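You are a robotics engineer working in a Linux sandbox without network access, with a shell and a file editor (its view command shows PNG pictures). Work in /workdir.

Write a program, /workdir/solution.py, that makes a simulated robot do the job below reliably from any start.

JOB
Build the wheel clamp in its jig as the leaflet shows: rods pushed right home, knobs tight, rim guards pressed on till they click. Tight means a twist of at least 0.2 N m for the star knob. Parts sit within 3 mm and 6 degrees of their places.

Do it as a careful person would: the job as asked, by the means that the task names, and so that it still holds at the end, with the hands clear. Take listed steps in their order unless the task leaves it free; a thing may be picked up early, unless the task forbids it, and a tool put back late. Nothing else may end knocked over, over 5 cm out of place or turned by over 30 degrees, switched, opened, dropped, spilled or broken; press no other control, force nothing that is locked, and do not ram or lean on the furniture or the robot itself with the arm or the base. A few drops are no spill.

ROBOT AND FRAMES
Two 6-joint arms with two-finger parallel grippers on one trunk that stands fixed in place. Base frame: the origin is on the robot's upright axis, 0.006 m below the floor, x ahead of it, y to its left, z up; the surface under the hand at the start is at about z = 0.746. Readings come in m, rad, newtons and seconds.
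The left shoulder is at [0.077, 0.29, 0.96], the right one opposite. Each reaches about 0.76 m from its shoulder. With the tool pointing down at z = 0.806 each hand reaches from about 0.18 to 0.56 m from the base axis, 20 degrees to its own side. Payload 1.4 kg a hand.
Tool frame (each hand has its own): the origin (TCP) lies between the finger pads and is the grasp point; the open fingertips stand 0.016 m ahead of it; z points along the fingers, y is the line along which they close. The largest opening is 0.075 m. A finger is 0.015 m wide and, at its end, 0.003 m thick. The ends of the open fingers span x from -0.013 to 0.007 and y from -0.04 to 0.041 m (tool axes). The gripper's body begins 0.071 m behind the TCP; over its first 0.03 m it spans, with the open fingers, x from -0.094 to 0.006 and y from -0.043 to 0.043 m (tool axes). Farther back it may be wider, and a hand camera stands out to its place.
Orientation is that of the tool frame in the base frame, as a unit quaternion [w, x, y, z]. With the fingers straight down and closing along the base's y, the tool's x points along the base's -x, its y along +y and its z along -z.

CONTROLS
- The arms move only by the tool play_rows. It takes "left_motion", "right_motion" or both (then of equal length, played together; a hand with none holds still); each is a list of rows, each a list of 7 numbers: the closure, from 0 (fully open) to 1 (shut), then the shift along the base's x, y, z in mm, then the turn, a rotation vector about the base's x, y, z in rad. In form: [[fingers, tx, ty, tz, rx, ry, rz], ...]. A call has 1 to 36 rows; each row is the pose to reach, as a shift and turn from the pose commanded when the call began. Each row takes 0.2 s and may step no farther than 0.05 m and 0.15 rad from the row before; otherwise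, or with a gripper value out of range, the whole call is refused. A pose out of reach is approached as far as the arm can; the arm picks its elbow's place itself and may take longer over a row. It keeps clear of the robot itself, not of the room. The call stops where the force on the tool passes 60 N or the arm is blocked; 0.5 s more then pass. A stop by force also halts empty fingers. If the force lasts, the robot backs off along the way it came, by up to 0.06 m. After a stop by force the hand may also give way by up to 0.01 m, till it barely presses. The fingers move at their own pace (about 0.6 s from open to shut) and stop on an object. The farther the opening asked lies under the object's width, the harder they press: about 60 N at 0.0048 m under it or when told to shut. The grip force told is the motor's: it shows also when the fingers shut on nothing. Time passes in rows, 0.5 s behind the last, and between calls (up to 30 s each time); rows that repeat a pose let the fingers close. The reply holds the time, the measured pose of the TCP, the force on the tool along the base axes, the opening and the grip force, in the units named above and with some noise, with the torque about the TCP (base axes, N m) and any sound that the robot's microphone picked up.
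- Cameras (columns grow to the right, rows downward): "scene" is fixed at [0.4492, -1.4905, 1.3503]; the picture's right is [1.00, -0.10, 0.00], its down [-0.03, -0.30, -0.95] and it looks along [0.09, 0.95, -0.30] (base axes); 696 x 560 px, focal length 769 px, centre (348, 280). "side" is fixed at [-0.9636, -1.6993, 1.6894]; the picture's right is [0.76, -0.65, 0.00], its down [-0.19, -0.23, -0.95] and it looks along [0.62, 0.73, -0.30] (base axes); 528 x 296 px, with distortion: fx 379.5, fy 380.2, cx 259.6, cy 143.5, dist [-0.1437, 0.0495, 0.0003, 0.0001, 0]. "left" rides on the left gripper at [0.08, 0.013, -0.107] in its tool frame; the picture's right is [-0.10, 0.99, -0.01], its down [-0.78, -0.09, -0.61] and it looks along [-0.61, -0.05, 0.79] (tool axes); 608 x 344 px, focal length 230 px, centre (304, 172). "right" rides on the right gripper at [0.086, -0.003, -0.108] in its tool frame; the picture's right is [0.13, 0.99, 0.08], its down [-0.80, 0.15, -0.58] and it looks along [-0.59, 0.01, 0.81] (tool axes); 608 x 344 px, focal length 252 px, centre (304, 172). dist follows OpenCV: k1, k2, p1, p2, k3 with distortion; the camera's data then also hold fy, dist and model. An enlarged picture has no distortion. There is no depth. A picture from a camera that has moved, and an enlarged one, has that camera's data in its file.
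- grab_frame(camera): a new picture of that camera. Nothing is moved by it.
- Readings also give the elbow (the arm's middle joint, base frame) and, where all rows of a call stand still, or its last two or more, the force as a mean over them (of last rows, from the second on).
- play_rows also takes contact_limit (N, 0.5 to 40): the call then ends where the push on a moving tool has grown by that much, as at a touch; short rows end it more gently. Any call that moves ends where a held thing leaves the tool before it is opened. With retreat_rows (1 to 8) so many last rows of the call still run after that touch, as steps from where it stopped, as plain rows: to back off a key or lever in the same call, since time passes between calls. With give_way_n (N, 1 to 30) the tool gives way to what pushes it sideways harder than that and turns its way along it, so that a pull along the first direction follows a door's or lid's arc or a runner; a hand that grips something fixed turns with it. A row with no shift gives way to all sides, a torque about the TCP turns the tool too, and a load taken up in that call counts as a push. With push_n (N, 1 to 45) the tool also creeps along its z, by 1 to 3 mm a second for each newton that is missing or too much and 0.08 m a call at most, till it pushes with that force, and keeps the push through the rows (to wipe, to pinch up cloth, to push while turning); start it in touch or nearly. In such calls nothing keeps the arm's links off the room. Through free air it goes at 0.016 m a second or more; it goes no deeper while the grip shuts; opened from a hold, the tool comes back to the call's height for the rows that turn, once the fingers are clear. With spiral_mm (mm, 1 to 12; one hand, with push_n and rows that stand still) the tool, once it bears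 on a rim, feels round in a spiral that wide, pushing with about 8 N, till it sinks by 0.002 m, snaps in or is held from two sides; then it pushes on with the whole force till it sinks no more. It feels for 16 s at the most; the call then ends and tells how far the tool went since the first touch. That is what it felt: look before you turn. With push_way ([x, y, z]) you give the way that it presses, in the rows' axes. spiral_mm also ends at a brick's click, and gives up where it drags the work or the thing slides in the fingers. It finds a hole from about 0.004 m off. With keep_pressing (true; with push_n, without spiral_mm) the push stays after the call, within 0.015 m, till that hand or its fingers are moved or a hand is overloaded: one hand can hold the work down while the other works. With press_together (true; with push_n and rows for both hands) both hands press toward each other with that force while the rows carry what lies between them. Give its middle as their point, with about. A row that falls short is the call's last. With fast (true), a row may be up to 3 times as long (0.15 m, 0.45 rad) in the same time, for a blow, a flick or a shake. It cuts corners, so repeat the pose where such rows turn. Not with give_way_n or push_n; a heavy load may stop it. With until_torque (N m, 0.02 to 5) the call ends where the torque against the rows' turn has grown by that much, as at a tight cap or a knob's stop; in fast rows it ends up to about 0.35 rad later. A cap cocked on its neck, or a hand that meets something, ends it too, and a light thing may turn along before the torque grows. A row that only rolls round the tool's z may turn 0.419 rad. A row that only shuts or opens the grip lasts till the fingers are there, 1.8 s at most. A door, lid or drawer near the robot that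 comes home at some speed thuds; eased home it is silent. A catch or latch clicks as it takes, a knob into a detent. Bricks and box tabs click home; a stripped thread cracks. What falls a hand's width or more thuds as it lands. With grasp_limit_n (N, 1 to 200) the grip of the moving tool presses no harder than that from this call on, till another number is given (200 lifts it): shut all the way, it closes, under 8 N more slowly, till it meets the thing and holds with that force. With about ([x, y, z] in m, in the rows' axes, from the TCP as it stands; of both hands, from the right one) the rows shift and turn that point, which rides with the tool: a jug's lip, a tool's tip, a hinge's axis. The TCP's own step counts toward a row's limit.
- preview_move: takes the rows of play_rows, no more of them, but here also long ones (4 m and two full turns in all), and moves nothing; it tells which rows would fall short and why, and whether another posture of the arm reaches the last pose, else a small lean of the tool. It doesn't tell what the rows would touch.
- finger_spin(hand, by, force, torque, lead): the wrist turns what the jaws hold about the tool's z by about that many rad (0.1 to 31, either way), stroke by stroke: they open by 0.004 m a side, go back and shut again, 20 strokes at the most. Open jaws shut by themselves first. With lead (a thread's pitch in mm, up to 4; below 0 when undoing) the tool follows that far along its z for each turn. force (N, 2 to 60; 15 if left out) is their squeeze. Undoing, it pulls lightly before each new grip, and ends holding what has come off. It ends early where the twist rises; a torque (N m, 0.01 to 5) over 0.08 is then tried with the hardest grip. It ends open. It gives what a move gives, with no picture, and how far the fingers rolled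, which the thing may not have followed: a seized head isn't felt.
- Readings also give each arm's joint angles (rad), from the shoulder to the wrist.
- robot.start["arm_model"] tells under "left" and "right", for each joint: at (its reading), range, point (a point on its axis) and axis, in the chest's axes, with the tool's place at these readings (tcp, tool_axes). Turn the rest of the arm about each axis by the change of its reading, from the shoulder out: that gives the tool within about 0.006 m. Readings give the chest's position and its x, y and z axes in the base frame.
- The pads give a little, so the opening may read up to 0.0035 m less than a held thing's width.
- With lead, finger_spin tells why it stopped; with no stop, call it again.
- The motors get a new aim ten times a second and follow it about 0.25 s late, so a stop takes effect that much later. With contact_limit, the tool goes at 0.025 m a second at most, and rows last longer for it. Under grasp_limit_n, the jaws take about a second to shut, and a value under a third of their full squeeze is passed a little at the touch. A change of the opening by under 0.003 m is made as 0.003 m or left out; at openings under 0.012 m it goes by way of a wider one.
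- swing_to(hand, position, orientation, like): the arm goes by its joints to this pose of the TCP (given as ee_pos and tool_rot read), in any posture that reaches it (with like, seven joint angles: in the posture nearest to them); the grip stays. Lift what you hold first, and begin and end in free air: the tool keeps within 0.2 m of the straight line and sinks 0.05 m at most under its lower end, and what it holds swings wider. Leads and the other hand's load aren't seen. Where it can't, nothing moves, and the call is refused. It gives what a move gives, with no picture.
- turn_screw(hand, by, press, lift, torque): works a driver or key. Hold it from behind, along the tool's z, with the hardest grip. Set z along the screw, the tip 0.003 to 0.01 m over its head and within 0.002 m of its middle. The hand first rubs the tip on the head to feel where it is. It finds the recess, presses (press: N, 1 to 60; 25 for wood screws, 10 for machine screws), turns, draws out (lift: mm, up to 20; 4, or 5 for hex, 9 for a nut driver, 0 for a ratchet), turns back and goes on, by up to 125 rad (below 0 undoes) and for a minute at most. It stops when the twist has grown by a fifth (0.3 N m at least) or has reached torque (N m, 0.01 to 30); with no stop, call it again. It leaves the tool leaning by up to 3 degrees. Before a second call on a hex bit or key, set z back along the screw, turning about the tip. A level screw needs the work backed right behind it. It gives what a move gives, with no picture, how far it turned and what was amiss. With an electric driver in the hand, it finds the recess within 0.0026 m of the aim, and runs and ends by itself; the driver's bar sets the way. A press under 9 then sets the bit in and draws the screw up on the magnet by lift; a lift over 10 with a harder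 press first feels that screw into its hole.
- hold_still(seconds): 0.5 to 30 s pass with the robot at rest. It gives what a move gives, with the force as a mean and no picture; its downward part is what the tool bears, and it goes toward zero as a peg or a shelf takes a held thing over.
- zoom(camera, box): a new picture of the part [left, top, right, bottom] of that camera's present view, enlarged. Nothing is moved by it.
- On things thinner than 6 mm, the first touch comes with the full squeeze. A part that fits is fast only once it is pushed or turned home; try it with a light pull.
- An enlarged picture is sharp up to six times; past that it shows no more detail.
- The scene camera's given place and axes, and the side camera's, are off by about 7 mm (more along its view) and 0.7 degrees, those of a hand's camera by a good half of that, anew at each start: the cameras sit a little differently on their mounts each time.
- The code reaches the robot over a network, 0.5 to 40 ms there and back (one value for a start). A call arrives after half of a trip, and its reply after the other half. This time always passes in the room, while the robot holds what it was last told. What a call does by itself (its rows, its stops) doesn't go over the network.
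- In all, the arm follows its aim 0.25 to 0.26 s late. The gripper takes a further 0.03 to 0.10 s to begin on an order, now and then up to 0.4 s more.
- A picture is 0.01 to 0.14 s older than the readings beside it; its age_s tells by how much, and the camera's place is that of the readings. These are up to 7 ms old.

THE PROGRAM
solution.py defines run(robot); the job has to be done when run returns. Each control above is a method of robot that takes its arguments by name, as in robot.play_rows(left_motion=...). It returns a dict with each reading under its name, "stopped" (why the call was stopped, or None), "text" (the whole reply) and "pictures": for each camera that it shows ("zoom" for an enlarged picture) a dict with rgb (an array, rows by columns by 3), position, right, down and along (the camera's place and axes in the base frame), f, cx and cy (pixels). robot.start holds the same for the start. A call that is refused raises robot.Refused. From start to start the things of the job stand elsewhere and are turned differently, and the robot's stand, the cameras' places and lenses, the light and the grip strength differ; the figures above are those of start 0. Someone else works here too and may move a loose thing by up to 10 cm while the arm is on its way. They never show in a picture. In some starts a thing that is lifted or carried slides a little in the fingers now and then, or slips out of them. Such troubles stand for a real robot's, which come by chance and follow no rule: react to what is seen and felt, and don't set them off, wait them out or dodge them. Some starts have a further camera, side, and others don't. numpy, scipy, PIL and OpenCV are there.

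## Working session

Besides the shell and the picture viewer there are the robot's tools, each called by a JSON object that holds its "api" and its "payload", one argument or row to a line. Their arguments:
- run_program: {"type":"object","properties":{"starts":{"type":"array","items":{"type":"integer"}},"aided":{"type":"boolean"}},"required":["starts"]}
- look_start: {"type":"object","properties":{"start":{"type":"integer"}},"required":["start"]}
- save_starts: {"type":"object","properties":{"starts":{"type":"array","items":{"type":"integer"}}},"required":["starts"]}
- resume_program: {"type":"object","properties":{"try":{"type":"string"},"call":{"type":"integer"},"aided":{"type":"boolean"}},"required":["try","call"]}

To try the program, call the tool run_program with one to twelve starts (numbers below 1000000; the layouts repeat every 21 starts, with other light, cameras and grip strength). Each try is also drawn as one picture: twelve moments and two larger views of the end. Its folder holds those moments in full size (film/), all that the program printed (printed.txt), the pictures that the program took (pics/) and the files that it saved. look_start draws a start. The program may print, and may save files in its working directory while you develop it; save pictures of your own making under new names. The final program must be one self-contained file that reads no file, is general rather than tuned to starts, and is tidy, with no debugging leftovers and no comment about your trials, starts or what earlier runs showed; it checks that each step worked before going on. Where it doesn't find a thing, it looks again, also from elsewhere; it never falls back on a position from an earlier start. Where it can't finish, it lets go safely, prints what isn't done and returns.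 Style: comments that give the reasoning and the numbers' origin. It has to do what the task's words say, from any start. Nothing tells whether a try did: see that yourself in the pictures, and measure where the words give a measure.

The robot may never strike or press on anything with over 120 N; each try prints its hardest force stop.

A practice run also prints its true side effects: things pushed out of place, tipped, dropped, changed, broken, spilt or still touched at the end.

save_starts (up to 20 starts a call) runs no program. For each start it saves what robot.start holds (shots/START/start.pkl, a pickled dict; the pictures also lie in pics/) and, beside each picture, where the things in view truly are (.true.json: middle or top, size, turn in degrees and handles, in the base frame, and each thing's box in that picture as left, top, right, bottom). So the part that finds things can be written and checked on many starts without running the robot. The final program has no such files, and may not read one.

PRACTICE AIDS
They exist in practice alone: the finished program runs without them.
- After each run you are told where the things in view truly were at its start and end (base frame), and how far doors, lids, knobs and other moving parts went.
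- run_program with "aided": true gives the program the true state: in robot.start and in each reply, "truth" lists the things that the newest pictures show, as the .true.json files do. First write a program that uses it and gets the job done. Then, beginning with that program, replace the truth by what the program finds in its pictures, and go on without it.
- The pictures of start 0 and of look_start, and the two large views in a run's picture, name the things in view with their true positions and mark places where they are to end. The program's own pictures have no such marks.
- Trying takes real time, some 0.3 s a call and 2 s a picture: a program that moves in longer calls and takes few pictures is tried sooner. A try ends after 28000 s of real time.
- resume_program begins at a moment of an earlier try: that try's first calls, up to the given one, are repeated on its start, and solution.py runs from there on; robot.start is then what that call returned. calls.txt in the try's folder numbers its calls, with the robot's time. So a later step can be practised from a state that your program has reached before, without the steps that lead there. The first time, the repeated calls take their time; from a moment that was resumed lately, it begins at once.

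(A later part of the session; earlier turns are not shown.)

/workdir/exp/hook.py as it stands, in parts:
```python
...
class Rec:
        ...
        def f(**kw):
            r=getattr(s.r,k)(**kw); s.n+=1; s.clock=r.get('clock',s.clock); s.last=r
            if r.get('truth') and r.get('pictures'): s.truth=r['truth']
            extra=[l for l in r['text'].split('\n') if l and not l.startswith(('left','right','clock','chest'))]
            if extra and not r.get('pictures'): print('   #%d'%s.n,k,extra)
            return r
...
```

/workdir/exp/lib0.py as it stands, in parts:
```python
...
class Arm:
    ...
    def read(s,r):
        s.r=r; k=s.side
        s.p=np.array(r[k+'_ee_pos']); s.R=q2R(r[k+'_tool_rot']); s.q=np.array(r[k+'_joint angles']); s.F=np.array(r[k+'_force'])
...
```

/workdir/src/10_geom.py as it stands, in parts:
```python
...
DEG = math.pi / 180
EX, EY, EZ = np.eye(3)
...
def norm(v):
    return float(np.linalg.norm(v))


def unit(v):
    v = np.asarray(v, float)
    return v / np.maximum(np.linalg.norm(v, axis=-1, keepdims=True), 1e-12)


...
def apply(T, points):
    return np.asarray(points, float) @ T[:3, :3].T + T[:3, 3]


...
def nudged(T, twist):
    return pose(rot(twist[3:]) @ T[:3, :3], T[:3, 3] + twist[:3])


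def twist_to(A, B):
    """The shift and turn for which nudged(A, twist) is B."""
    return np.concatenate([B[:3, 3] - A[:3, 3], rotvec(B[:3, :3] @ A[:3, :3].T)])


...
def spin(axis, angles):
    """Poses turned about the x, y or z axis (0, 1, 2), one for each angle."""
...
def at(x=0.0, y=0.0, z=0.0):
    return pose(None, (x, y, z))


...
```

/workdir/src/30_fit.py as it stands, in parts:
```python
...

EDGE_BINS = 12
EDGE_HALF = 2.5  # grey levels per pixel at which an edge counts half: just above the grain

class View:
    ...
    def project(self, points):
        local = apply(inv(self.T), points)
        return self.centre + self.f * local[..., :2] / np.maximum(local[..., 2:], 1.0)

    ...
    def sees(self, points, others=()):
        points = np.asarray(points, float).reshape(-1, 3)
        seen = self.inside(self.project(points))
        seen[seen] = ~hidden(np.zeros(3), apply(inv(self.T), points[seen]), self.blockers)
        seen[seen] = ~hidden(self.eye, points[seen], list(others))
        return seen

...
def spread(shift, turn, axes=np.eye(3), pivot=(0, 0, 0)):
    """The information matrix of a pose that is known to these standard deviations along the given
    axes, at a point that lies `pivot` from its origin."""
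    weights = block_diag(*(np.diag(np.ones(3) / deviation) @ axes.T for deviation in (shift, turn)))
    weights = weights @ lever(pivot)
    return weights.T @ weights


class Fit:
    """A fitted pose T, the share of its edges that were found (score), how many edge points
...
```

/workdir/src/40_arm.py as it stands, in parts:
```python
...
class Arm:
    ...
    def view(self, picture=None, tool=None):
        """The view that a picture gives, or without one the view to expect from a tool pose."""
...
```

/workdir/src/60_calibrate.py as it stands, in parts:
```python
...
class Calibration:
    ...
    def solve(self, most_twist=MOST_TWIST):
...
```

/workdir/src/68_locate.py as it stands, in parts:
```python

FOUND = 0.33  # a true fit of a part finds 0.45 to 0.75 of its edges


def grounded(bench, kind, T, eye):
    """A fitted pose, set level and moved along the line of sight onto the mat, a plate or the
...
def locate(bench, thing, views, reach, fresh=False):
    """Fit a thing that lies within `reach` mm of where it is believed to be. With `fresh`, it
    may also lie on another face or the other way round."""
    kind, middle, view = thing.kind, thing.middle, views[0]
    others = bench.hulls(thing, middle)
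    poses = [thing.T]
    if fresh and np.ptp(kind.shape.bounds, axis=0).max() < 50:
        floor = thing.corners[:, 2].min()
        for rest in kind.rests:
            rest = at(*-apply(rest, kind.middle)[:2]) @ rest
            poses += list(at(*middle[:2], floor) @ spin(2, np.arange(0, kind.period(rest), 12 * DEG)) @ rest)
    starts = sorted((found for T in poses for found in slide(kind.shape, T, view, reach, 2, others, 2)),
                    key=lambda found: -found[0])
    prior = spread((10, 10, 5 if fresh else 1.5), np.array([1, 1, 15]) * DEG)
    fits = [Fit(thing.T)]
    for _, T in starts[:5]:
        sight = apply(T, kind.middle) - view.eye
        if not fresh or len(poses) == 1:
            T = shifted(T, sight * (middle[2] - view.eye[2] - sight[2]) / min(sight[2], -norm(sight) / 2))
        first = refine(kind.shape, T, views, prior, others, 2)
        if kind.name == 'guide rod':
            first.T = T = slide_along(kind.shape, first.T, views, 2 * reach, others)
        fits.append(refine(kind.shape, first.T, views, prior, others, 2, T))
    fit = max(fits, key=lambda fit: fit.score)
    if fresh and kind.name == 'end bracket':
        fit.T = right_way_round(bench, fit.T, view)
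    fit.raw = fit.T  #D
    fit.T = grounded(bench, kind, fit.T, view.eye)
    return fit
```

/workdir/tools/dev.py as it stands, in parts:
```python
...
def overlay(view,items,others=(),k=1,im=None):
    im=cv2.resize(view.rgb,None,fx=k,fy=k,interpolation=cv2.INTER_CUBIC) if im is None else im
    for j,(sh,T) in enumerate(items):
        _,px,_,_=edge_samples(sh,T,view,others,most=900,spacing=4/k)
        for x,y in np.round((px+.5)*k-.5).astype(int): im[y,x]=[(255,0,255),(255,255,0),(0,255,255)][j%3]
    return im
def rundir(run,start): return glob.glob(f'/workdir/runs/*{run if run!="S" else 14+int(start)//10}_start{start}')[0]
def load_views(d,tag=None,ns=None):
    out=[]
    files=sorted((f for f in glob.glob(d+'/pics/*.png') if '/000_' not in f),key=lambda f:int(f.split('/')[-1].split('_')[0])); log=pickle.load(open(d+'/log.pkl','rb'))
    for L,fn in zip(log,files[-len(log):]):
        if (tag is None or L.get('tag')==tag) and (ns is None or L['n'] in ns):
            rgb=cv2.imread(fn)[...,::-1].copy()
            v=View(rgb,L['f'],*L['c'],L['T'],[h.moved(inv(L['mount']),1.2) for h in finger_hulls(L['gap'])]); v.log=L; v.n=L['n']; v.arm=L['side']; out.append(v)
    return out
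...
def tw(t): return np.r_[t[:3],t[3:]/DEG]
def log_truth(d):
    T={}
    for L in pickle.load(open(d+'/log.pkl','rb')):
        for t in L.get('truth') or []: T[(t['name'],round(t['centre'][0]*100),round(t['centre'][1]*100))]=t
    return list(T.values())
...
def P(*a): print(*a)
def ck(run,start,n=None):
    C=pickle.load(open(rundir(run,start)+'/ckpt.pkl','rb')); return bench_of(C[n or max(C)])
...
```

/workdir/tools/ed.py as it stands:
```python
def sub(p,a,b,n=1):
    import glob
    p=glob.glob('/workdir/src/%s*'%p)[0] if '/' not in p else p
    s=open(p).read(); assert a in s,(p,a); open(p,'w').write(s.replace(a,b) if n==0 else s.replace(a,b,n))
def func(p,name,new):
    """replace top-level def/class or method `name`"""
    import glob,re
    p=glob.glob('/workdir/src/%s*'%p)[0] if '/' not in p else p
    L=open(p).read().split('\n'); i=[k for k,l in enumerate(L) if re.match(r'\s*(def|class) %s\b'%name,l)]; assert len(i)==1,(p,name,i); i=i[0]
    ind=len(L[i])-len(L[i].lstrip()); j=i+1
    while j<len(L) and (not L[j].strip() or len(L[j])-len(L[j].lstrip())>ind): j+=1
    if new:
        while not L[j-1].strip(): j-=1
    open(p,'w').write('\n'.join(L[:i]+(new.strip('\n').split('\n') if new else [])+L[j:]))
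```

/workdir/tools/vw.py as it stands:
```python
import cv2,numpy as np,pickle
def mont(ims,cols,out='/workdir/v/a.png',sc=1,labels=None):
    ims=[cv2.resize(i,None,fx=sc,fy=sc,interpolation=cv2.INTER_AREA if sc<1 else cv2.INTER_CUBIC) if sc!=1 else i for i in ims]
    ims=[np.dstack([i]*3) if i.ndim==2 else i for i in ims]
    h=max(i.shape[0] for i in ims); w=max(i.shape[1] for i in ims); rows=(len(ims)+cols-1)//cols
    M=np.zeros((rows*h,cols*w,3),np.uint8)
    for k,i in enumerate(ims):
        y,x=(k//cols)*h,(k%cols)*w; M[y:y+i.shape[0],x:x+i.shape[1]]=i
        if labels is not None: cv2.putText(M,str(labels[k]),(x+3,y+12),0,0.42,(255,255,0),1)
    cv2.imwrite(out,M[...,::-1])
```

{"api": "run_program", "payload": {
  "starts": [0,1,18],
  "aided": true
}}

```text
start 0: the program ran to its end; ended at 397 s after 274 calls; force stops 0; side effects: none; picture: runs/020_start0/film.png
truly, at the start (base frame, m): end bracket middle [0.624, 0.329, 0.761], turned 100.0 degrees; head carriage middle [0.361, 0.375, 0.767], turned -129.0 degrees; sliding bracket middle [0.468, 0.47, 0.767], turned 1.0 degrees; guide rod middle [0.321, 0.015, 0.752], turned -178.0 degrees; guide rod middle [0.424, 0.062, 0.752], turned -175.0 degrees; clamp claw middle [0.492, -0.306, 0.776], turned -147.0 degrees; clamp claw middle [0.569, -0.329, 0.776], turned 156.0 degrees; clamp claw middle [0.707, -0.271, 0.776], turned 81.0 degrees; clamp claw middle [0.638, -0.112, 0.776], turned 62.0 degrees; star knob middle [0.568, -0.154, 0.76], turned -154.0 degrees; star knob middle [0.721, -0.175, 0.76], turned -150.0 degrees; rim guard middle [0.479, -0.156, 0.755], turned 150.0 degrees; rim guard middle [0.325, -0.253, 0.755], turned -50.0 degrees; rim guard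 middle [0.422, -0.455, 0.755], turned 158.0 degrees; rim guard middle [0.407, -0.4, 0.762], turned 31.0 degrees
truly, at the end (base frame, m): end bracket middle [0.534, 0.201, 0.792], turned -86.0 degrees; head carriage middle [0.542, 0.078, 0.799], turned -86.0 degrees; sliding bracket middle [0.55, -0.042, 0.799], turned -86.0 degrees; guide rod middle [0.321, 0.015, 0.752], turned -178.0 degrees; guide rod middle [0.424, 0.062, 0.752], turned -175.0 degrees; clamp claw middle [0.492, -0.306, 0.776], turned -147.0 degrees; clamp claw middle [0.569, -0.329, 0.776], turned 156.0 degrees; clamp claw middle [0.707, -0.271, 0.776], turned 81.0 degrees; clamp claw middle [0.638, -0.112, 0.776], turned 62.0 degrees; star knob middle [0.568, -0.154, 0.76], turned -154.0 degrees; star knob middle [0.721, -0.175, 0.76], turned -150.0 degrees; rim guard middle [0.479, -0.156, 0.755], turned 150.0 degrees; rim guard middle [0.325, -0.253, 0.755], turned -50.0 degrees; rim guard middle [0.422, -0.455, 0.755], turned 158.0 degrees; rim guard middle [0.407, -0.4, 0.762], turned 31.0 degrees; leaflet middle [0.869, 0.093, 0.878], turned -88.0 degrees

start 1: the program ran to its end; ended at 302 s after 181 calls; force stops 0; side effects: wc end is still touched; picture: runs/020_start1/film.png
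truly, at the start (base frame, m): end bracket middle [0.699, 0.428, 0.753], turned 97.0 degrees; head carriage middle [0.501, 0.58, 0.76], turned -75.0 degrees; sliding bracket middle [0.648, 0.597, 0.76], turned -31.0 degrees; guide rod middle [0.378, 0.202, 0.757], turned 175.0 degrees; guide rod middle [0.428, 0.198, 0.757], turned 175.0 degrees; clamp claw middle [0.461, 0.126, 0.77], turned -68.0 degrees; clamp claw middle [0.514, -0.215, 0.77], turned 114.0 degrees; clamp claw middle [0.49, -0.051, 0.77], turned -16.0 degrees; clamp claw middle [0.687, -0.219, 0.77], turned -6.0 degrees; star knob middle [0.729, 0.008, 0.752], turned -172.0 degrees; star knob middle [0.615, -0.188, 0.752], turned 137.0 degrees; rim guard middle [0.343, -0.008, 0.746], turned -115.0 degrees; rim guard middle [0.348, -0.141, 0.756], turned -103.0 degrees; rim guard middle [0.413, -0.299, 0.746], turned -109.0 degrees; rim guard middle [0.366, -0.336, 0.746], turned 6.0 degrees
truly, at the end (base frame, m): end bracket middle [0.422, 0.45, 0.785], turned 137.0 degrees; head carriage middle [0.501, 0.58, 0.76], turned -75.0 degrees; sliding bracket middle [0.648, 0.597, 0.76], turned -31.0 degrees; guide rod middle [0.378, 0.202, 0.757], turned 175.0 degrees; guide rod middle [0.428, 0.198, 0.757], turned 175.0 degrees; clamp claw middle [0.461, 0.126, 0.77], turned -68.0 degrees; clamp claw middle [0.514, -0.215, 0.77], turned 114.0 degrees; clamp claw middle [0.49, -0.051, 0.77], turned -16.0 degrees; clamp claw middle [0.687, -0.219, 0.77], turned -6.0 degrees; star knob middle [0.729, 0.008, 0.752], turned -172.0 degrees; star knob middle [0.615, -0.188, 0.752], turned 137.0 degrees; rim guard middle [0.343, -0.008, 0.746], turned -115.0 degrees; rim guard middle [0.348, -0.141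, 0.756], turned -103.0 degrees; rim guard middle [0.413, -0.299, 0.746], turned -109.0 degrees; rim guard middle [0.366, -0.336, 0.746], turned 6.0 degrees

start 18: the program ran to its end; ended at 492 s after 344 calls; force stops 0; side effects: none; picture: runs/020_start18/film.png
truly, at the start (base frame, m): end bracket middle [0.443, 0.393, 0.75], turned 95.0 degrees; head carriage middle [0.513, 0.478, 0.757], turned -76.0 degrees; sliding bracket middle [0.346, 0.637, 0.757], turned -108.0 degrees; guide rod middle [0.315, 0.187, 0.755], turned -174.0 degrees; guide rod middle [0.363, 0.192, 0.755], turned -174.0 degrees; clamp claw middle [0.566, -0.223, 0.766], turned 54.0 degrees; clamp claw middle [0.593, -0.023, 0.766], turned 107.0 degrees; clamp claw middle [0.494, -0.163, 0.766], turned 26.0 degrees; clamp claw middle [0.705, -0.102, 0.766], turned 38.0 degrees; star knob middle [0.361, -0.121, 0.757], turned -49.0 degrees; star knob middle [0.62, -0.131, 0.749], turned 8.0 degrees; rim guard middle [0.395, 0.004, 0.744], turned 102.0 degrees; rim guard middle [0.631, 0.106, 0.746], turned -106.0 degrees; rim guard middle [0.319, -0.196, 0.744], turned 128.0 degrees; rim guard middle [0.35, -0.238, 0.751], turned -41.0 degrees
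truly, at the end (base frame, m): end bracket middle [0.491, 0.336, 0.783], turned -84.0 degrees; head carriage middle [0.505, 0.211, 0.789], turned -84.0 degrees; sliding bracket middle [0.517, 0.087, 0.789], turned -84.0 degrees; guide rod middle [0.315, 0.187, 0.755], turned -174.0 degrees; guide rod middle [0.363, 0.192, 0.755], turned -174.0 degrees; clamp claw middle [0.566, -0.223, 0.766], turned 54.0 degrees; clamp claw middle [0.593, -0.023, 0.766], turned 107.0 degrees; clamp claw middle [0.494, -0.163, 0.766], turned 26.0 degrees; clamp claw middle [0.705, -0.102, 0.766], turned 38.0 degrees; star knob middle [0.361, -0.121, 0.757], turned -49.0 degrees; star knob middle [0.62, -0.131, 0.749], turned 8.0 degrees; rim guard middle [0.395, 0.004, 0.744], turned 102.0 degrees; rim guard middle [0.631, 0.106, 0.746], turned -106.0 degrees; rim guard middle [0.319, -0.196, 0.744], turned 128.0 degrees; rim guard middle [0.35, -0.238, 0.751], turned -41.0 degrees; leaflet middle [0.778, 0.153, 0.867], turned -84.0 degrees
```

```bash
cd /workdir; for s in 0 1 18; do echo == $s; tools/pr 020 $s 300 150 | grep -v -e lower -e 'hold 0' -e 'host 0' -e 'locate 0.[4-9]' -e miss; done
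```

```text
== 0
[46 104s] calibrated
[101 180s]   inspect sliding bracket 0.70 361 [468. 473. 768.] [ 0.43  1.88 -1.4  -0.33  0.05  0.08]
[103 183s]   inspect head carriage 0.73 400 [359. 377. 769.] [ 0.96 -0.81 -3.07 -0.26 -0.61 -0.27]
[108 193s]   inspect guide rod 0.44 503 [421.  69. 743.] [10.56 -5.57 15.43 -1.74 -0.15 -0.94]
[114 207s]   inspect guide rod 0.55 481 [314.  16. 749.] [ 24.13   1.34 -80.87   2.12   0.27   0.85]
[117 215s]   inspect end bracket 0.48 365 [623. 337. 761.] [  0.71  -1.77  -1.54   0.77  -0.84 179.62]
[120 222s]   inspect rim guard 0.55 400 [ 324. -252.  756.] [ 0.38  0.17 -2.34  0.58  0.28  0.07]
[122 224s]   inspect rim guard 0.70 372 [ 480. -154.  755.] [ 0.19  1.04 -1.07  0.33 -0.09  1.88]
[124 228s]   inspect rim guard 0.70 365 [ 420. -452.  758.] [ 4.3  -2.23 -3.98  0.08  0.16  0.89]
[126 230s]   inspect rim guard 0.61 393 [ 407. -398.  764.] [-0.15  1.78  2.11 -0.01  0.21 -1.39]
[128 233s]   inspect clamp claw 0.50 297 [ 570. -326.  777.] [ 0.99  0.33 -1.2  -0.01  0.45 11.77]
[130 235s]   inspect clamp claw 0.47 293 [ 493. -304.  777.] [ 0.52  0.14 -1.27 -0.33 -0.08 -0.75]
[132 238s]   inspect clamp claw 0.49 321 [ 708. -268.  776.] [-0.82  0.34 -0.99  0.36  1.02  1.  ]
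[134 240s]   inspect clamp claw 0.55 321 [ 638. -109.  776.] [ 0.45 -0.92 -1.01 -0.22  0.4  -5.13]
[136 243s]   inspect star knob 0.66 304 [ 569. -152.  759.] [-0.01 -1.71  0.51 -0.26  0.48 -0.8 ]
[138 245s]   inspect star knob 0.58 303 [ 723. -171.  758.] [ 0.83 -1.35  1.21 -0.1   1.42  0.25]
[138 245s] CKPT stock
[138 245s] move end bracket [624. 332. 759.] left 25/25 to [341. 491. 745.]
[162 276s]   put 0.36 [ 3.99 -4.08  0.  ] [0. 0. 1.]
[162 276s] move end bracket [344. 486. 759.] left 5/5 to end bracket
[197 316s] seated 0.47 [-0.08 -0.19  1.15 -0.51  0.99 -0.03] [ 1.4  3.6 -0.9]
[197 316s] CKPT end bracket
[197 316s] move head carriage [360. 376. 766.] left 20/20 to head carriage
[230 352s] seated 0.53 [-0.24 -0.3   0.77  0.08 -0.17  0.12] [ 1.8  3.8 -1.2]
[230 352s] CKPT head carriage
[230 352s] move sliding bracket [468. 475. 766.] left 35/35 to sliding bracket
[274 397s] seated 0.52 [ 0.22 -0.27  0.76  0.61  0.77 -0.11] [ 2.1  2.5 -1.2]
[274 397s] CKPT sliding bracket
[274 397s] end; cpu 26
== 1
[44 95s] calibrated
[99 170s]   inspect sliding bracket 0.62 348 [655. 596. 758.] [ 0.57  3.64 -2.72 -0.05  0.18 -0.09]
[101 173s]   inspect head carriage 0.58 386 [507. 580. 758.] [ 1.25  2.07 -2.48 -0.71  0.47  0.03]
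[105 180s]   inspect guide rod 0.55 583 [432. 193. 750.] [-6.59  3.8  10.02  1.29 -0.34  0.37]
[109 187s]   inspect guide rod 0.48 481 [804.  34. 739.] [ 6.75 32.51 -5.73 -2.49  0.91 -5.11]
[113 195s]   inspect guide rod 0.47 582 [382. 206. 759.] [ 7.05  3.88  8.58 -0.31  0.03 -0.83]
[115 200s]   inspect end bracket 0.56 363 [706. 427. 748.] [-0.33  2.93  0.54  0.18 -0.42  0.05]
[118 209s]   inspect rim guard 0.72 382 [345.  -9. 744.] [-0.24  1.09 -1.89  0.38 -0.15 -0.16]
[120 212s]   inspect rim guard 0.58 398 [ 362. -337.  743.] [ -21.62   -2.05   -1.07    4.48   -0.51 -178.46]
[122 216s]   inspect rim guard 0.75 263 [ 348. -141.  754.] [ 1.93  0.5  -1.5  -0.43 -0.26  2.82]
[124 219s]   inspect rim guard 0.69 393 [ 413. -301.  741.] [ 0.71  0.1   0.88  0.32 -0.27  1.09]
[126 223s]   inspect clamp claw 0.55 297 [492. -52. 766.] [-0.13 -0.02 -0.8  -0.39  0.35 -3.01]
[128 225s]   inspect clamp claw 0.52 292 [ 515. -217.  766.] [ -0.19  -0.13  -0.47  -0.38  -0.04 -10.25]
[131 233s]   inspect clamp claw 0.50 292 [465. 124. 766.] [ 0.01 -0.04 -0.58  0.1  -0.04  6.27]
[134 241s]   inspect clamp claw 0.53 321 [ 688. -221.  765.] [-1.34 -0.68  0.74 -0.16  0.22  4.09]
[136 243s]   inspect star knob 0.73 299 [ 617. -191.  746.] [-2.76  0.44  2.31 -0.51  0.49  0.05]
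[138 246s]   inspect star knob 0.63 313 [731.   5. 749.] [ 1.14  1.11 -0.36  0.26  1.93  0.38]
[138 246s] CKPT stock
[138 246s] move end bracket [706. 430. 748.] left 45/45 to [409. 441. 733.]
[160 276s]   put 0.26 [ 4.26 -0.76  0.  ] [0. 0. 1.]
[160 276s] LOST a end bracket did not stay where it was put
[168 290s]   inspect end bracket 0.46 361 [421. 450. 748.] [  -0.49   -0.18   -0.08   -0.08   -0.2  -179.68]
[168 290s] move end bracket [422. 447. 748.] left 20/20 to [411. 530. 733.]
Traceback (most recent call last):
  File "solution.py", line 2065, in run
    try: body(ROBOT)
         ~~~~^^^^^^^
  File "solution.py", line 2103, in run
    build_in(b,seat); seat.done=True; ckpt(b,seat.label)
    ~~~~~~~~^^^^^^^^
  File "solution.py", line 2032, in build_in
    return FITTERS[seat.name](bench, bring(bench, seat), seat)
                                     ~~~~~^^^^^^^^^^^^^
  File "solution.py", line 1977, in bring
    put_down(bench, move.arm, move.place)
    ~~~~~~~~^^^^^^^^^^^^^^^^^^^^^^^^^^^^^
  File "solution.py", line 1948, in put_down
    bench.travel(arm, shifted(way_to_hold(bench, arm, place)[0], 20 * EZ))
                              ~~~~~~~~~~~^^^^^^^^^^^^^^^^^^^
  File "solution.py", line 1942, in way_to_hold
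    raise Trouble(f'the {arm.load.name} cannot be put down as it is held')
<run_path>.Trouble: the end bracket cannot be put down as it is held
[181 302s] end; cpu 26
== 18
[43 99s] calibrated
[98 175s]   inspect sliding bracket 0.65 366 [350. 635. 761.] [-0.42  1.47 -1.98 -0.67 -0.03  0.46]
[100 178s]   inspect head carriage 0.58 395 [517. 474. 758.] [-0.07 -0.34  0.48 -0.47 -0.06 -0.24]
[104 185s]   inspect guide rod 0.74 160 [571. 204. 745.] [ 0.17 11.44 -1.66 -0.92 -0.43 -0.89]
[108 193s]   inspect guide rod 0.47 453 [321. 184. 758.] [-0.48 -8.95 -0.94  7.78  0.9   1.28]
[112 200s]   inspect guide rod 0.50 518 [368. 190. 756.] [-3.51  0.9  17.95  1.75  0.19 -0.  ]
[114 206s]   inspect end bracket 0.62 323 [445. 393. 755.] [   0.97    2.75   -2.97   -0.85   -0.37 -179.54]
[117 213s]   inspect rim guard 0.64 313 [ 317. -200.  747.] [-0.22 -0.36 -1.36 -0.33 -0.3  -1.14]
[119 215s]   inspect rim guard 0.58 397 [396.  -1. 746.] [-0.3   2.09 -0.3  -1.46 -0.16 -0.28]
[121 218s]   inspect rim guard 0.59 400 [ 348. -243.  755.] [-0.77 -1.91  4.37  0.04  0.44  1.33]
[123 223s]   inspect rim guard 0.74 330 [634. 102. 748.] [-1.55  0.82 -0.36  0.45 -2.9  -1.49]
[125 226s]   inspect clamp claw 0.54 290 [ 495. -167.  769.] [ 0.94 -1.53 -0.45 -0.5  -0.11 -0.03]
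[127 229s]   inspect clamp claw 0.51 322 [ 708. -107.  768.] [-2.6  -2.05  0.46  0.03  0.27 -2.09]
[129 231s]   inspect clamp claw 0.55 295 [ 567. -229.  769.] [ 1.24 -1.48 -1.04  0.08  0.42 14.  ]
[131 234s]   inspect clamp claw 0.57 295 [596. -27. 768.] [-3.6   0.3   0.2  -0.54  0.36  5.54]
[133 236s]   inspect star knob 0.68 304 [ 622. -136.  750.] [ 0.58 -2.33  1.29 -0.45  1.07  0.25]
[135 241s]   inspect star knob 0.22 297 [ 926. -388.  753.] [ 42.04 -14.43  -1.92   1.54   0.69 -40.59]
[137 242s]   inspect star knob 0.19 298 [ 928. -389.  753.] [ 31.44 -12.12   6.42   0.15   0.59  11.27]
[207 352s]   inspect star knob 0.64 297 [ 360. -125.  759.] [ 0.77  1.02 -0.08 -0.6   0.41 -0.26]
[207 352s] CKPT stock
[207 352s] move end bracket [446. 393. 752.] left 20/20 to [301. 491. 737.]
[230 380s]   put 0.58 [ 0.8  -2.07  0.  ] [-0.  0.  1.]
[230 380s] move end bracket [301. 488. 752.] left 0/0 to end bracket
[271 420s] seated 0.53 [-0.19 -0.91  1.63 -1.04  1.42 -0.31] [ 3.3 -1.9  1.4]
[271 420s] CKPT end bracket
[271 420s] move head carriage [517. 474. 759.] left 5/5 to head carriage
[312 458s] seated 0.55 [ 0.42  0.44  0.69  0.24 -0.31 -0.26] [ 2.  -3.5  2.4]
[312 458s] CKPT head carriage
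[312 458s] move sliding bracket [349. 637. 759.] left 10/10 to sliding bracket
[344 492s] seated 0.63 [-0.76 -0.67  1.96 -0.83  0.38  0.02] [ 2.4 -4.5  2.4]
[344 492s] CKPT sliding bracket
[344 492s] end; cpu 32
```

```bash
cd /workdir && tools/show 020 0 104-114
```

```text
(no output)
```

View /workdir/v/a.png

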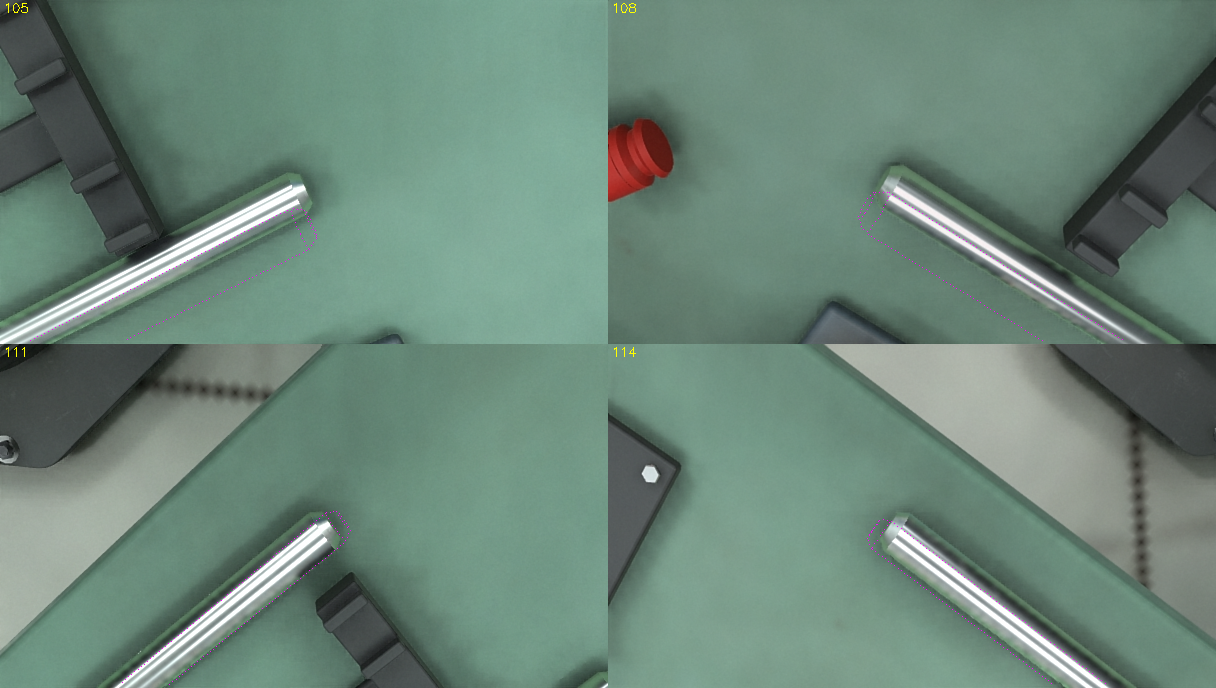

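```bash
cd /workdir && cat > /tmp/a.py <<'E'
import sys; sys.path.insert(0,'/workdir/tools')
from dev import *
def strip(view,T,R,half,reach=12):
    s=np.arange(-half-25,half+25,0.4); axis=apply(T,s[:,None]*EZ); u=unit(np.cross(T[:3,2],axis-view.eye)); t=np.arange(-R-reach,R+reach,0.2)
    k=view.sees(axis); px=view.project(axis[k,None]+t[:,None]*u[k,None]).astype(np.float32)
    return cv2.remap(view.rgb,px,None,cv2.INTER_LINEAR).transpose(1,0,2).copy()
ims=[]
for st,ns in ((0,[(105,108),(111,114)]),(1,[(102,105),(110,113)]),(18,[(105,108),(109,112)])):
    d=rundir('020',st); b=ck('020',st); TR=[t for t in log_truth(d) if t['name']=='guide rod']
    for a,c in ns:
        V=load_views(d,ns=range(a,c+1)); T0=V[0].log['fits'][0][1]
        t=min(TR,key=lambda t:norm(1000*np.array(t['centre'][:2])-T0[:2,3])); T=at(*1000*np.array(t['centre']))@spin(2,(t['yaw']+90)*DEG)@spin(1,90*DEG)
        for v in V: ims.append(strip(v,T,6.4*b.scale,158*b.scale)[:,:400])
mont(ims,4)
E
rm -f v/a.png; python3 /tmp/a.py
```

```text
(no output)
```

View /workdir/v/a.png

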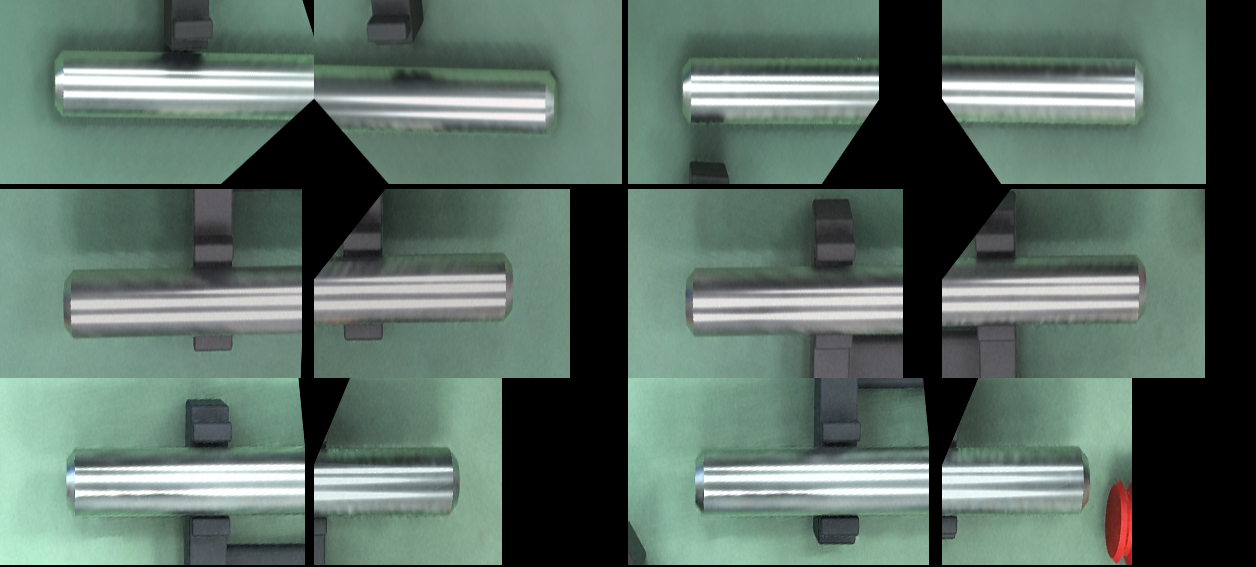

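```bash
cd /workdir && python3 - <<'E'
import sys; sys.path.insert(0,'tools')
from ed import *
func('30_','slide_along','''
def trace_rod(shape, T, view, reach, others):
    """A polished rod mirrors what is round it: its outline is faint, but it is streaked all along.
    So a strip of the picture is laid straight and averaged lengthwise. Returns a score and
    findings (place on the rod, direction, shift in that direction, standard deviation)."""
    radius, half, fine = shape.bounds[1, 0], shape.bounds[1, 2], 0.2
    along = np.arange(-half - 2 * reach - 10, half + 2 * reach + 10)
    axis = apply(T, along[:, None] * EZ)
    side = unit(np.cross(T[:3, 2], T[:3, 3] - view.eye))
    seen = view.sees(axis + radius * side, others) & view.sees(axis - radius * side, others)
    along, axis = along[seen], axis[seen]
    body = np.abs(along) < half - 5
    if body.sum() < 20:
        return 0.0, []
    across = np.arange(-radius - reach - 4, radius + reach + 4, fine)
    pixels = view.project(axis[:, None] + across[:, None] * side).astype(np.float32)
    strip = cv2.remap(view.rgb.astype(np.float32), pixels, None, cv2.INTER_CUBIC, borderMode=cv2.BORDER_REPLICATE)
    slopes = np.clip(np.gradient(cv2.GaussianBlur(strip, (5, 1), 0), fine, axis=1), -30, 30)
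    ends = along[body][[0, -1]]
    shares = np.interp(along, ends, (-1, 1))
    offsets = np.abs(np.arange(-50, 51) * fine) - radius
    outline, inside, outside = np.exp(-(offsets / 0.2) ** 2), offsets < -0.5, (offsets > 1) & (offsets < 3)
    found = []
    for skew in np.arange(-1, 1, 0.25 / reach) * min(reach, np.ptp(ends) / 20):
        grid = np.dstack(np.broadcast_arrays(np.arange(len(across)) + shares[:, None] * skew / fine,
                                             np.arange(len(along))[:, None]))
        straight = cv2.remap(slopes, grid.astype(np.float32), None, cv2.INTER_LINEAR)
        clear = np.abs(straight[body].mean(0)).max(1)
        clear = clear / (clear + 6)
        scores = np.convolve(clear, 0.6 * outline / outline.sum() + 0.8 * inside / inside.sum()
                             - 1.4 * outside / outside.sum(), 'same') * (np.abs(across) <= reach)
        found.append((scores.max(), across[scores.argmax()], skew, straight))
    score, shift, skew, straight = max(found, key=rating)
    findings = [(end, side, shift + sign * skew, 0.3) for end, sign in zip(ends, (-1, 1))]
    # The streaks stop half way along the chamfer, 2 mm before the end.
    streaks = straight[:, np.abs(across - shift) < radius - 1].reshape(len(along), -1)
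    for sign in (-1, 1):
        near = np.flatnonzero(sign * along > half - 2 * reach - 30)[::sign]
        if len(near) > 25:
            usual = streaks[near[:15]].mean(0)
            last = np.cumsum(streaks[near] @ usual / (usual @ usual + 1) - 0.3).argmax()
            if 15 < last < len(near) - 5 and np.ptp(along[near[last:last + 5]]) < 5:
                findings.append((0, T[:3, 2], along[near[last]] + sign * (2.5 - half), 0.7))
    return float(score), findings


def fit_rod(shape, T, views, prior, reach, others=()):
    """As refine, for a rod that is up to `reach` mm off. The count is that of the ends seen."""
    believed = T
    for reach in (reach, 3):
        traces = [trace_rod(shape, T, view, reach, others) for view in views]
        findings = [finding for score, some in traces for finding in some if score > FOUND]
        rows = np.array([np.r_[way, np.cross(place * T[:3, 2], way), shift] / deviation
                         for place, way, shift, deviation in findings]).reshape(-1, 7)
        info = rows[:, :6].T @ rows[:, :6]
        T = nudged(T, np.linalg.solve(info + prior, rows[:, :6].T @ rows[:, 6] - prior @ twist_to(believed, T)))
        if VERBOSE: P([('%.2f' % score, ['%.0f:%.1f' % (f[0], f[2]) for f in some]) for score, some in traces])  #D
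    return Fit(T, min(map(rating, traces)), sum(finding[0] == 0 for finding in findings), info)
''')
sub('68_',"\n\nFOUND = 0.33  # a true fit of a part finds 0.45 to 0.75 of its edges\n","")
sub('30_',"EDGE_BINS = 12\n","VERBOSE = False  #D\nFOUND = 0.33  # a true fit of a part finds 0.45 to 0.75 of its edges\nEDGE_BINS = 12\n")
E
cat > /tmp/a.py <<'E'
import sys; sys.path.insert(0,'/workdir/tools')
import dev
from dev import *
dev.VERBOSE=True
ims=[]; rng=np.random.default_rng(1)
for st,ns in ((0,[(105,108),(111,114)]),(1,[(102,105),(106,109),(110,113)]),(18,[(101,104),(105,108),(109,112)])):
    d=rundir('020',st); b=ck('020',st); TR=[t for t in log_truth(d) if t['name']=='guide rod']; sh=b.kinds['guide rod'].shape
    for a,c in ns:
        V=load_views(d,ns=range(a,c+1)); T0=V[0].log['fits'][0][1]
        t=min(TR,key=lambda t:norm(1000*np.array(t['centre'][:2])-T0[:2,3])); T=at(*1000*np.array(t['centre']))@spin(2,(t['yaw']+90)*DEG)@spin(1,90*DEG)
        if norm(T[:2,3]-T0[:2,3])>60: T=T0
        t0=time.time(); f=fit_rod(sh,nudged(T,rng.normal(size=6)*[4,8,0,0,0,.01]),V,spread((15,15,1),np.array([.2,.2,5])*DEG),18); print(st,a,f.score,f.count,tw(twist_to(T,f.T)),time.time()-t0)
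        for v in V: ims.append(overlay(v,[(sh,f.T)])[72:272,154:454])
mont(ims,4)
E
rm -f v/a.png; python3 /tmp/a.py
```

```text
[('0.44', ['-152:7.1', '-69:2.9', '0:26.5']), ('0.51', ['81:-1.0', '152:-0.6', '0:6.0'])]
[('0.38', ['-152:1.0', '-95:-1.8', '0:12.5']), ('0.48', ['65:-1.4', '152:1.1', '0:-11.0'])]
0 105 0.38328747885105147 2 [  4.84 -10.18  -0.14  -0.15  -0.01  -1.25] 0.14545941352844238
[('0.52', ['-152:13.0', '-84:8.2', '0:16.5']), ('0.61', ['89:-6.0', '152:-8.7', '0:-38.0'])]
[('0.44', ['-152:1.0', '-84:3.0', '0:15.5']), ('0.52', ['93:-0.8', '152:1.2', '0:-12.0'])]
0 111 0.4376215808289355 2 [ 0.14 13.61  0.56 -0.    0.   -4.28] 0.12356090545654297
[('0.57', ['-164:6.0', '-77:5.5', '0:-0.5']), ('0.55', ['107:3.6', '164:3.8', '0:-0.1'])]
[('0.58', ['-164:-0.1', '-77:0.4', '0:-0.5']), ('0.51', ['101:-0.6', '164:0.4', '0:-0.1'])]
1 102 0.511361586104959 2 [ 2.26 -1.13  0.05  0.   -0.   -0.63] 0.13684821128845215
[('0.62', ['-164:1.3', '-40:1.3', '0:0.5']), ('0.65', ['104:0.7', '164:0.7'])]
[('0.61', ['-164:-0.1', '-39:-0.1', '0:-1.5']), ('0.66', ['104:-0.1', '164:-0.1'])]
1 106 0.6146553334935322 1 [-0.91 -1.12  0.02  0.   -0.    0.28] 0.14780855178833008
[('0.54', ['-164:14.9', '-103:15.4', '0:22.5']), ('0.61', ['98:10.3', '164:9.2', '0:-16.1'])]
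[('0.46', ['-164:-1.3', '-105:0.7']), ('0.52', ['78:2.4', '164:1.4'])]
1 110 0.4596706414959227 0 [  3.29 -16.62  -0.03  -0.02   0.    -0.58] 0.11897611618041992
[('0.52', ['-157:0.2', '-72:-0.2', '0:-8.5']), ('0.56', ['78:3.5', '157:1.7', '0:-11.5'])]
[('0.54', ['-157:0.3', '-64:-0.7', '0:1.5']), ('0.59', ['89:-0.7', '157:0.3', '0:-6.5'])]
18 101 0.537554802198232 2 [ 8.29  3.6   0.34 -0.09 -0.01  0.89] 0.14118361473083496
[('0.51', ['-157:4.6', '-82:4.6', '0:-10.5']), ('0.57', ['109:5.2', '157:5.2', '0:-5.5'])]
[('0.49', ['-157:0.8', '-73:0.8', '0:-2.5']), ('0.57', ['113:-0.0', '157:-0.0', '0:2.5'])]
18 105 0.49372850292153203 2 [ 2.56 -4.74 -0.06  0.    0.   -0.41] 0.1224827766418457
[('0.51', ['-157:0.3', '-77:2.1', '0:37.5']), ('0.53', ['112:2.7', '157:3.2', '0:-1.5'])]
[('0.50', ['-157:-0.6', '-95:1.4', '0:13.5']), ('0.53', ['91:-0.0', '157:-0.0', '0:-17.5'])]
18 109 0.4981020592023562 2 [  3.63 -23.23  -0.32   0.03   0.     0.17] 0.12934017181396484
```

View /workdir/v/a.png

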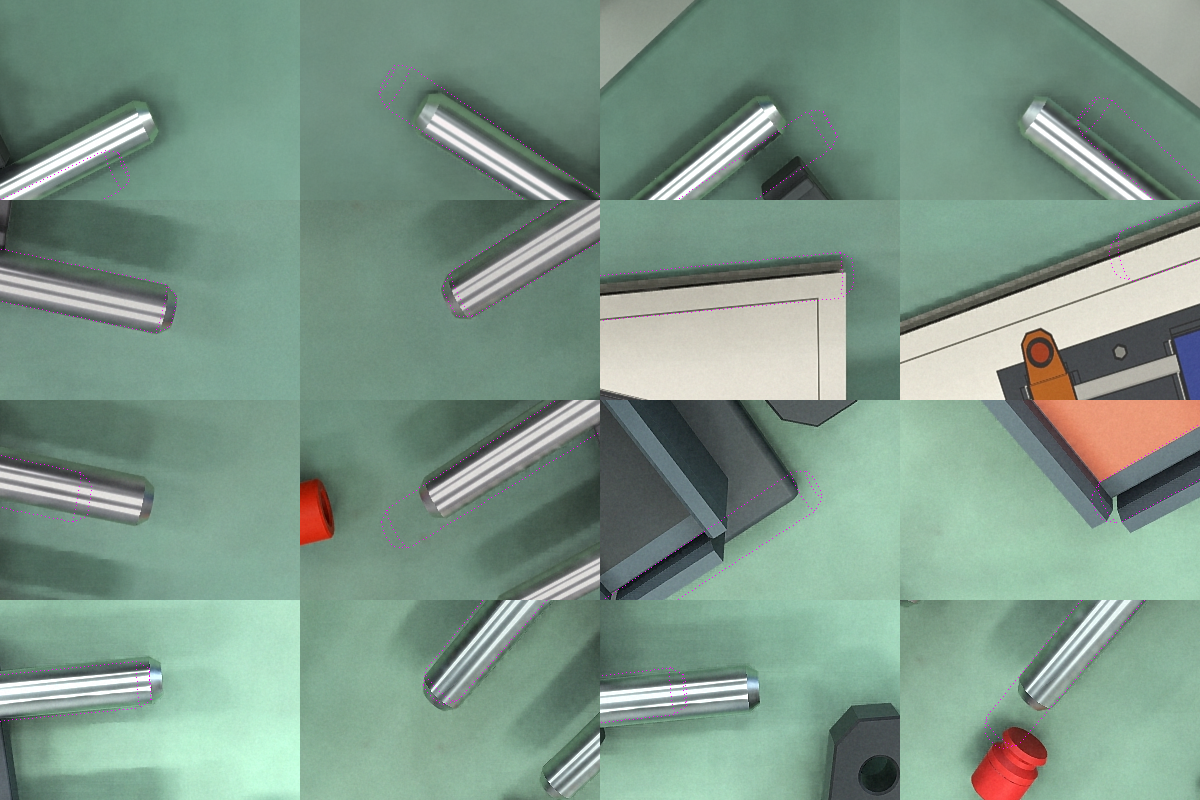

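```bash
cd /workdir && python3 - <<'E'
import sys; sys.path.insert(0,'tools')
from ed import *
sub('30_','''        clear = np.abs(straight[body].mean(0)).max(1)
        clear = clear / (clear + 6)
        scores = np.convolve(clear, 0.6 * outline / outline.sum() + 0.8 * inside / inside.sum()
                             - 1.4 * outside / outside.sum(), 'same') * (np.abs(across) <= reach)
        found.append((scores.max(), across[scores.argmax()], skew, straight))
    score, shift, skew, straight = max(found, key=rating)
''','''        profile = np.abs(straight[body].mean(0)).max(1)
        scores = (np.convolve(profile / (profile + 6), 0.6 * outline + 0.4 * inside - outside, 'same')
                  + np.convolve(profile / 60, inside - outside, 'same')) * (np.abs(across) <= reach)
        found.append((scores.max(), across[scores.argmax()], skew, straight))
    score, shift, skew, straight = max(found, key=rating)
    if VERBOSE: VERBOSE.append((strip, np.abs(straight[body].mean(0)).max(1), (shift - across[0]) / fine, radius / fine))  #D
''')
sub('30_','''    outline, inside, outside = np.exp(-(offsets / 0.2) ** 2), offsets < -0.5, (offsets > 1) & (offsets < 3)
''','''    outline, inside, outside = (zone / zone.sum() for zone in (
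        np.exp(-(offsets / 0.2) ** 2), offsets < -0.5, np.abs(offsets - 2) < 1))
''')
sub('30_','''    streaks = straight[:, np.abs(across - shift) < radius - 1].reshape(len(along), -1)
''','''    streaks = np.abs(straight[:, np.abs(across - shift) < radius - 1]).mean((1, 2))
''')
sub('30_','''            usual = streaks[near[:15]].mean(0)
            last = np.cumsum(streaks[near] @ usual / (usual @ usual + 1) - 0.3).argmax()
''','''            last = np.cumsum(streaks[near] - 0.5 * streaks[near[:15]].mean()).argmax()
''')
s=open('/tmp/a.py').read().replace('dev.VERBOSE=True','dev.VERBOSE=[0]').replace("mont(ims,4)","""
pl=[]
for k,(strip,prof,c,r) in enumerate(dev.VERBOSE[1:]):
    if k%4<2: continue
    im=ims[len(pl)]; im=np.ascontiguousarray(im); pts=np.c_[np.arange(len(prof))*2,199-prof*2].astype(np.int32); cv2.polylines(im,[pts],False,(255,255,0))
    for x in (c-r,c+r): cv2.line(im,(int(2*x),140),(int(2*x),199),(255,0,0))
    pl.append(im)
mont(pl,4)""")
open('/tmp/a.py','w').write(s)
E
rm -f v/a.png; python3 /tmp/a.py | awk 'NR%3!=1'
```

```text
[('0.42', ['-152:-0.2', '-73:0.3', '0:-2.5']), ('0.65', ['76:-0.2', '152:0.3', '0:2.0'])]
0 105 0.4213597972005325 2 [ 1.54  3.04 -0.4   0.    0.    0.09] 0.14081144332885742
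[('0.51', ['-152:-1.0', '-84:1.5', '0:0.5']), ('0.52', ['82:-0.2', '152:-0.2', '0:6.0'])]
0 111 0.5101967948300913 2 [-4.67  2.51  0.15 -0.01 -0.   -2.  ] 0.12975072860717773
[('0.69', ['-164:0.1', '-78:0.1', '0:-4.5']), ('0.63', ['99:-0.1', '164:-0.1', '0:1.9'])]
1 102 0.6320671540930499 2 [ 2.35 -1.63  0.01  0.   -0.   -0.64] 0.14317011833190918
[('0.66', ['-164:-0.1', '-37:-0.1', '0:0.5']), ('0.73', ['106:-0.1', '164:-0.1'])]
1 106 0.6590636176612228 1 [-0.92 -1.13  0.02  0.   -0.    0.28] 0.15686678886413574
[('0.61', ['-164:-0.8', '-87:0.7', '0:-2.5']), ('0.62', ['97:-0.2', '164:0.8', '0:-0.1'])]
1 110 0.6147837739629369 2 [ 3.85 -0.2   0.17 -0.    0.   -0.86] 0.12502741813659668
[('0.50', ['-157:0.3', '-66:-0.7', '0:-5.5']), ('0.55', ['86:-0.0', '157:-0.0', '0:4.5'])]
18 101 0.4988008457512282 2 [ 8.72 -1.38  0.72 -0.06 -0.01  0.93] 0.15140557289123535
[('0.65', ['-157:0.8', '-72:0.8', '0:-5.5']), ('0.69', ['113:-0.0', '157:-0.0', '0:5.5'])]
18 105 0.6473698510328239 2 [ 2.51 -4.24 -0.06  0.    0.   -0.41] 0.13014602661132812
[('0.62', ['-157:-0.2', '-73:-0.2', '0:-4.5']), ('0.62', ['112:-0.0', '157:-0.0', '0:5.5'])]
18 109 0.6161182951827608 2 [ 2.18 -4.83  0.02 -0.   -0.   -0.14] 0.12711644172668457
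```

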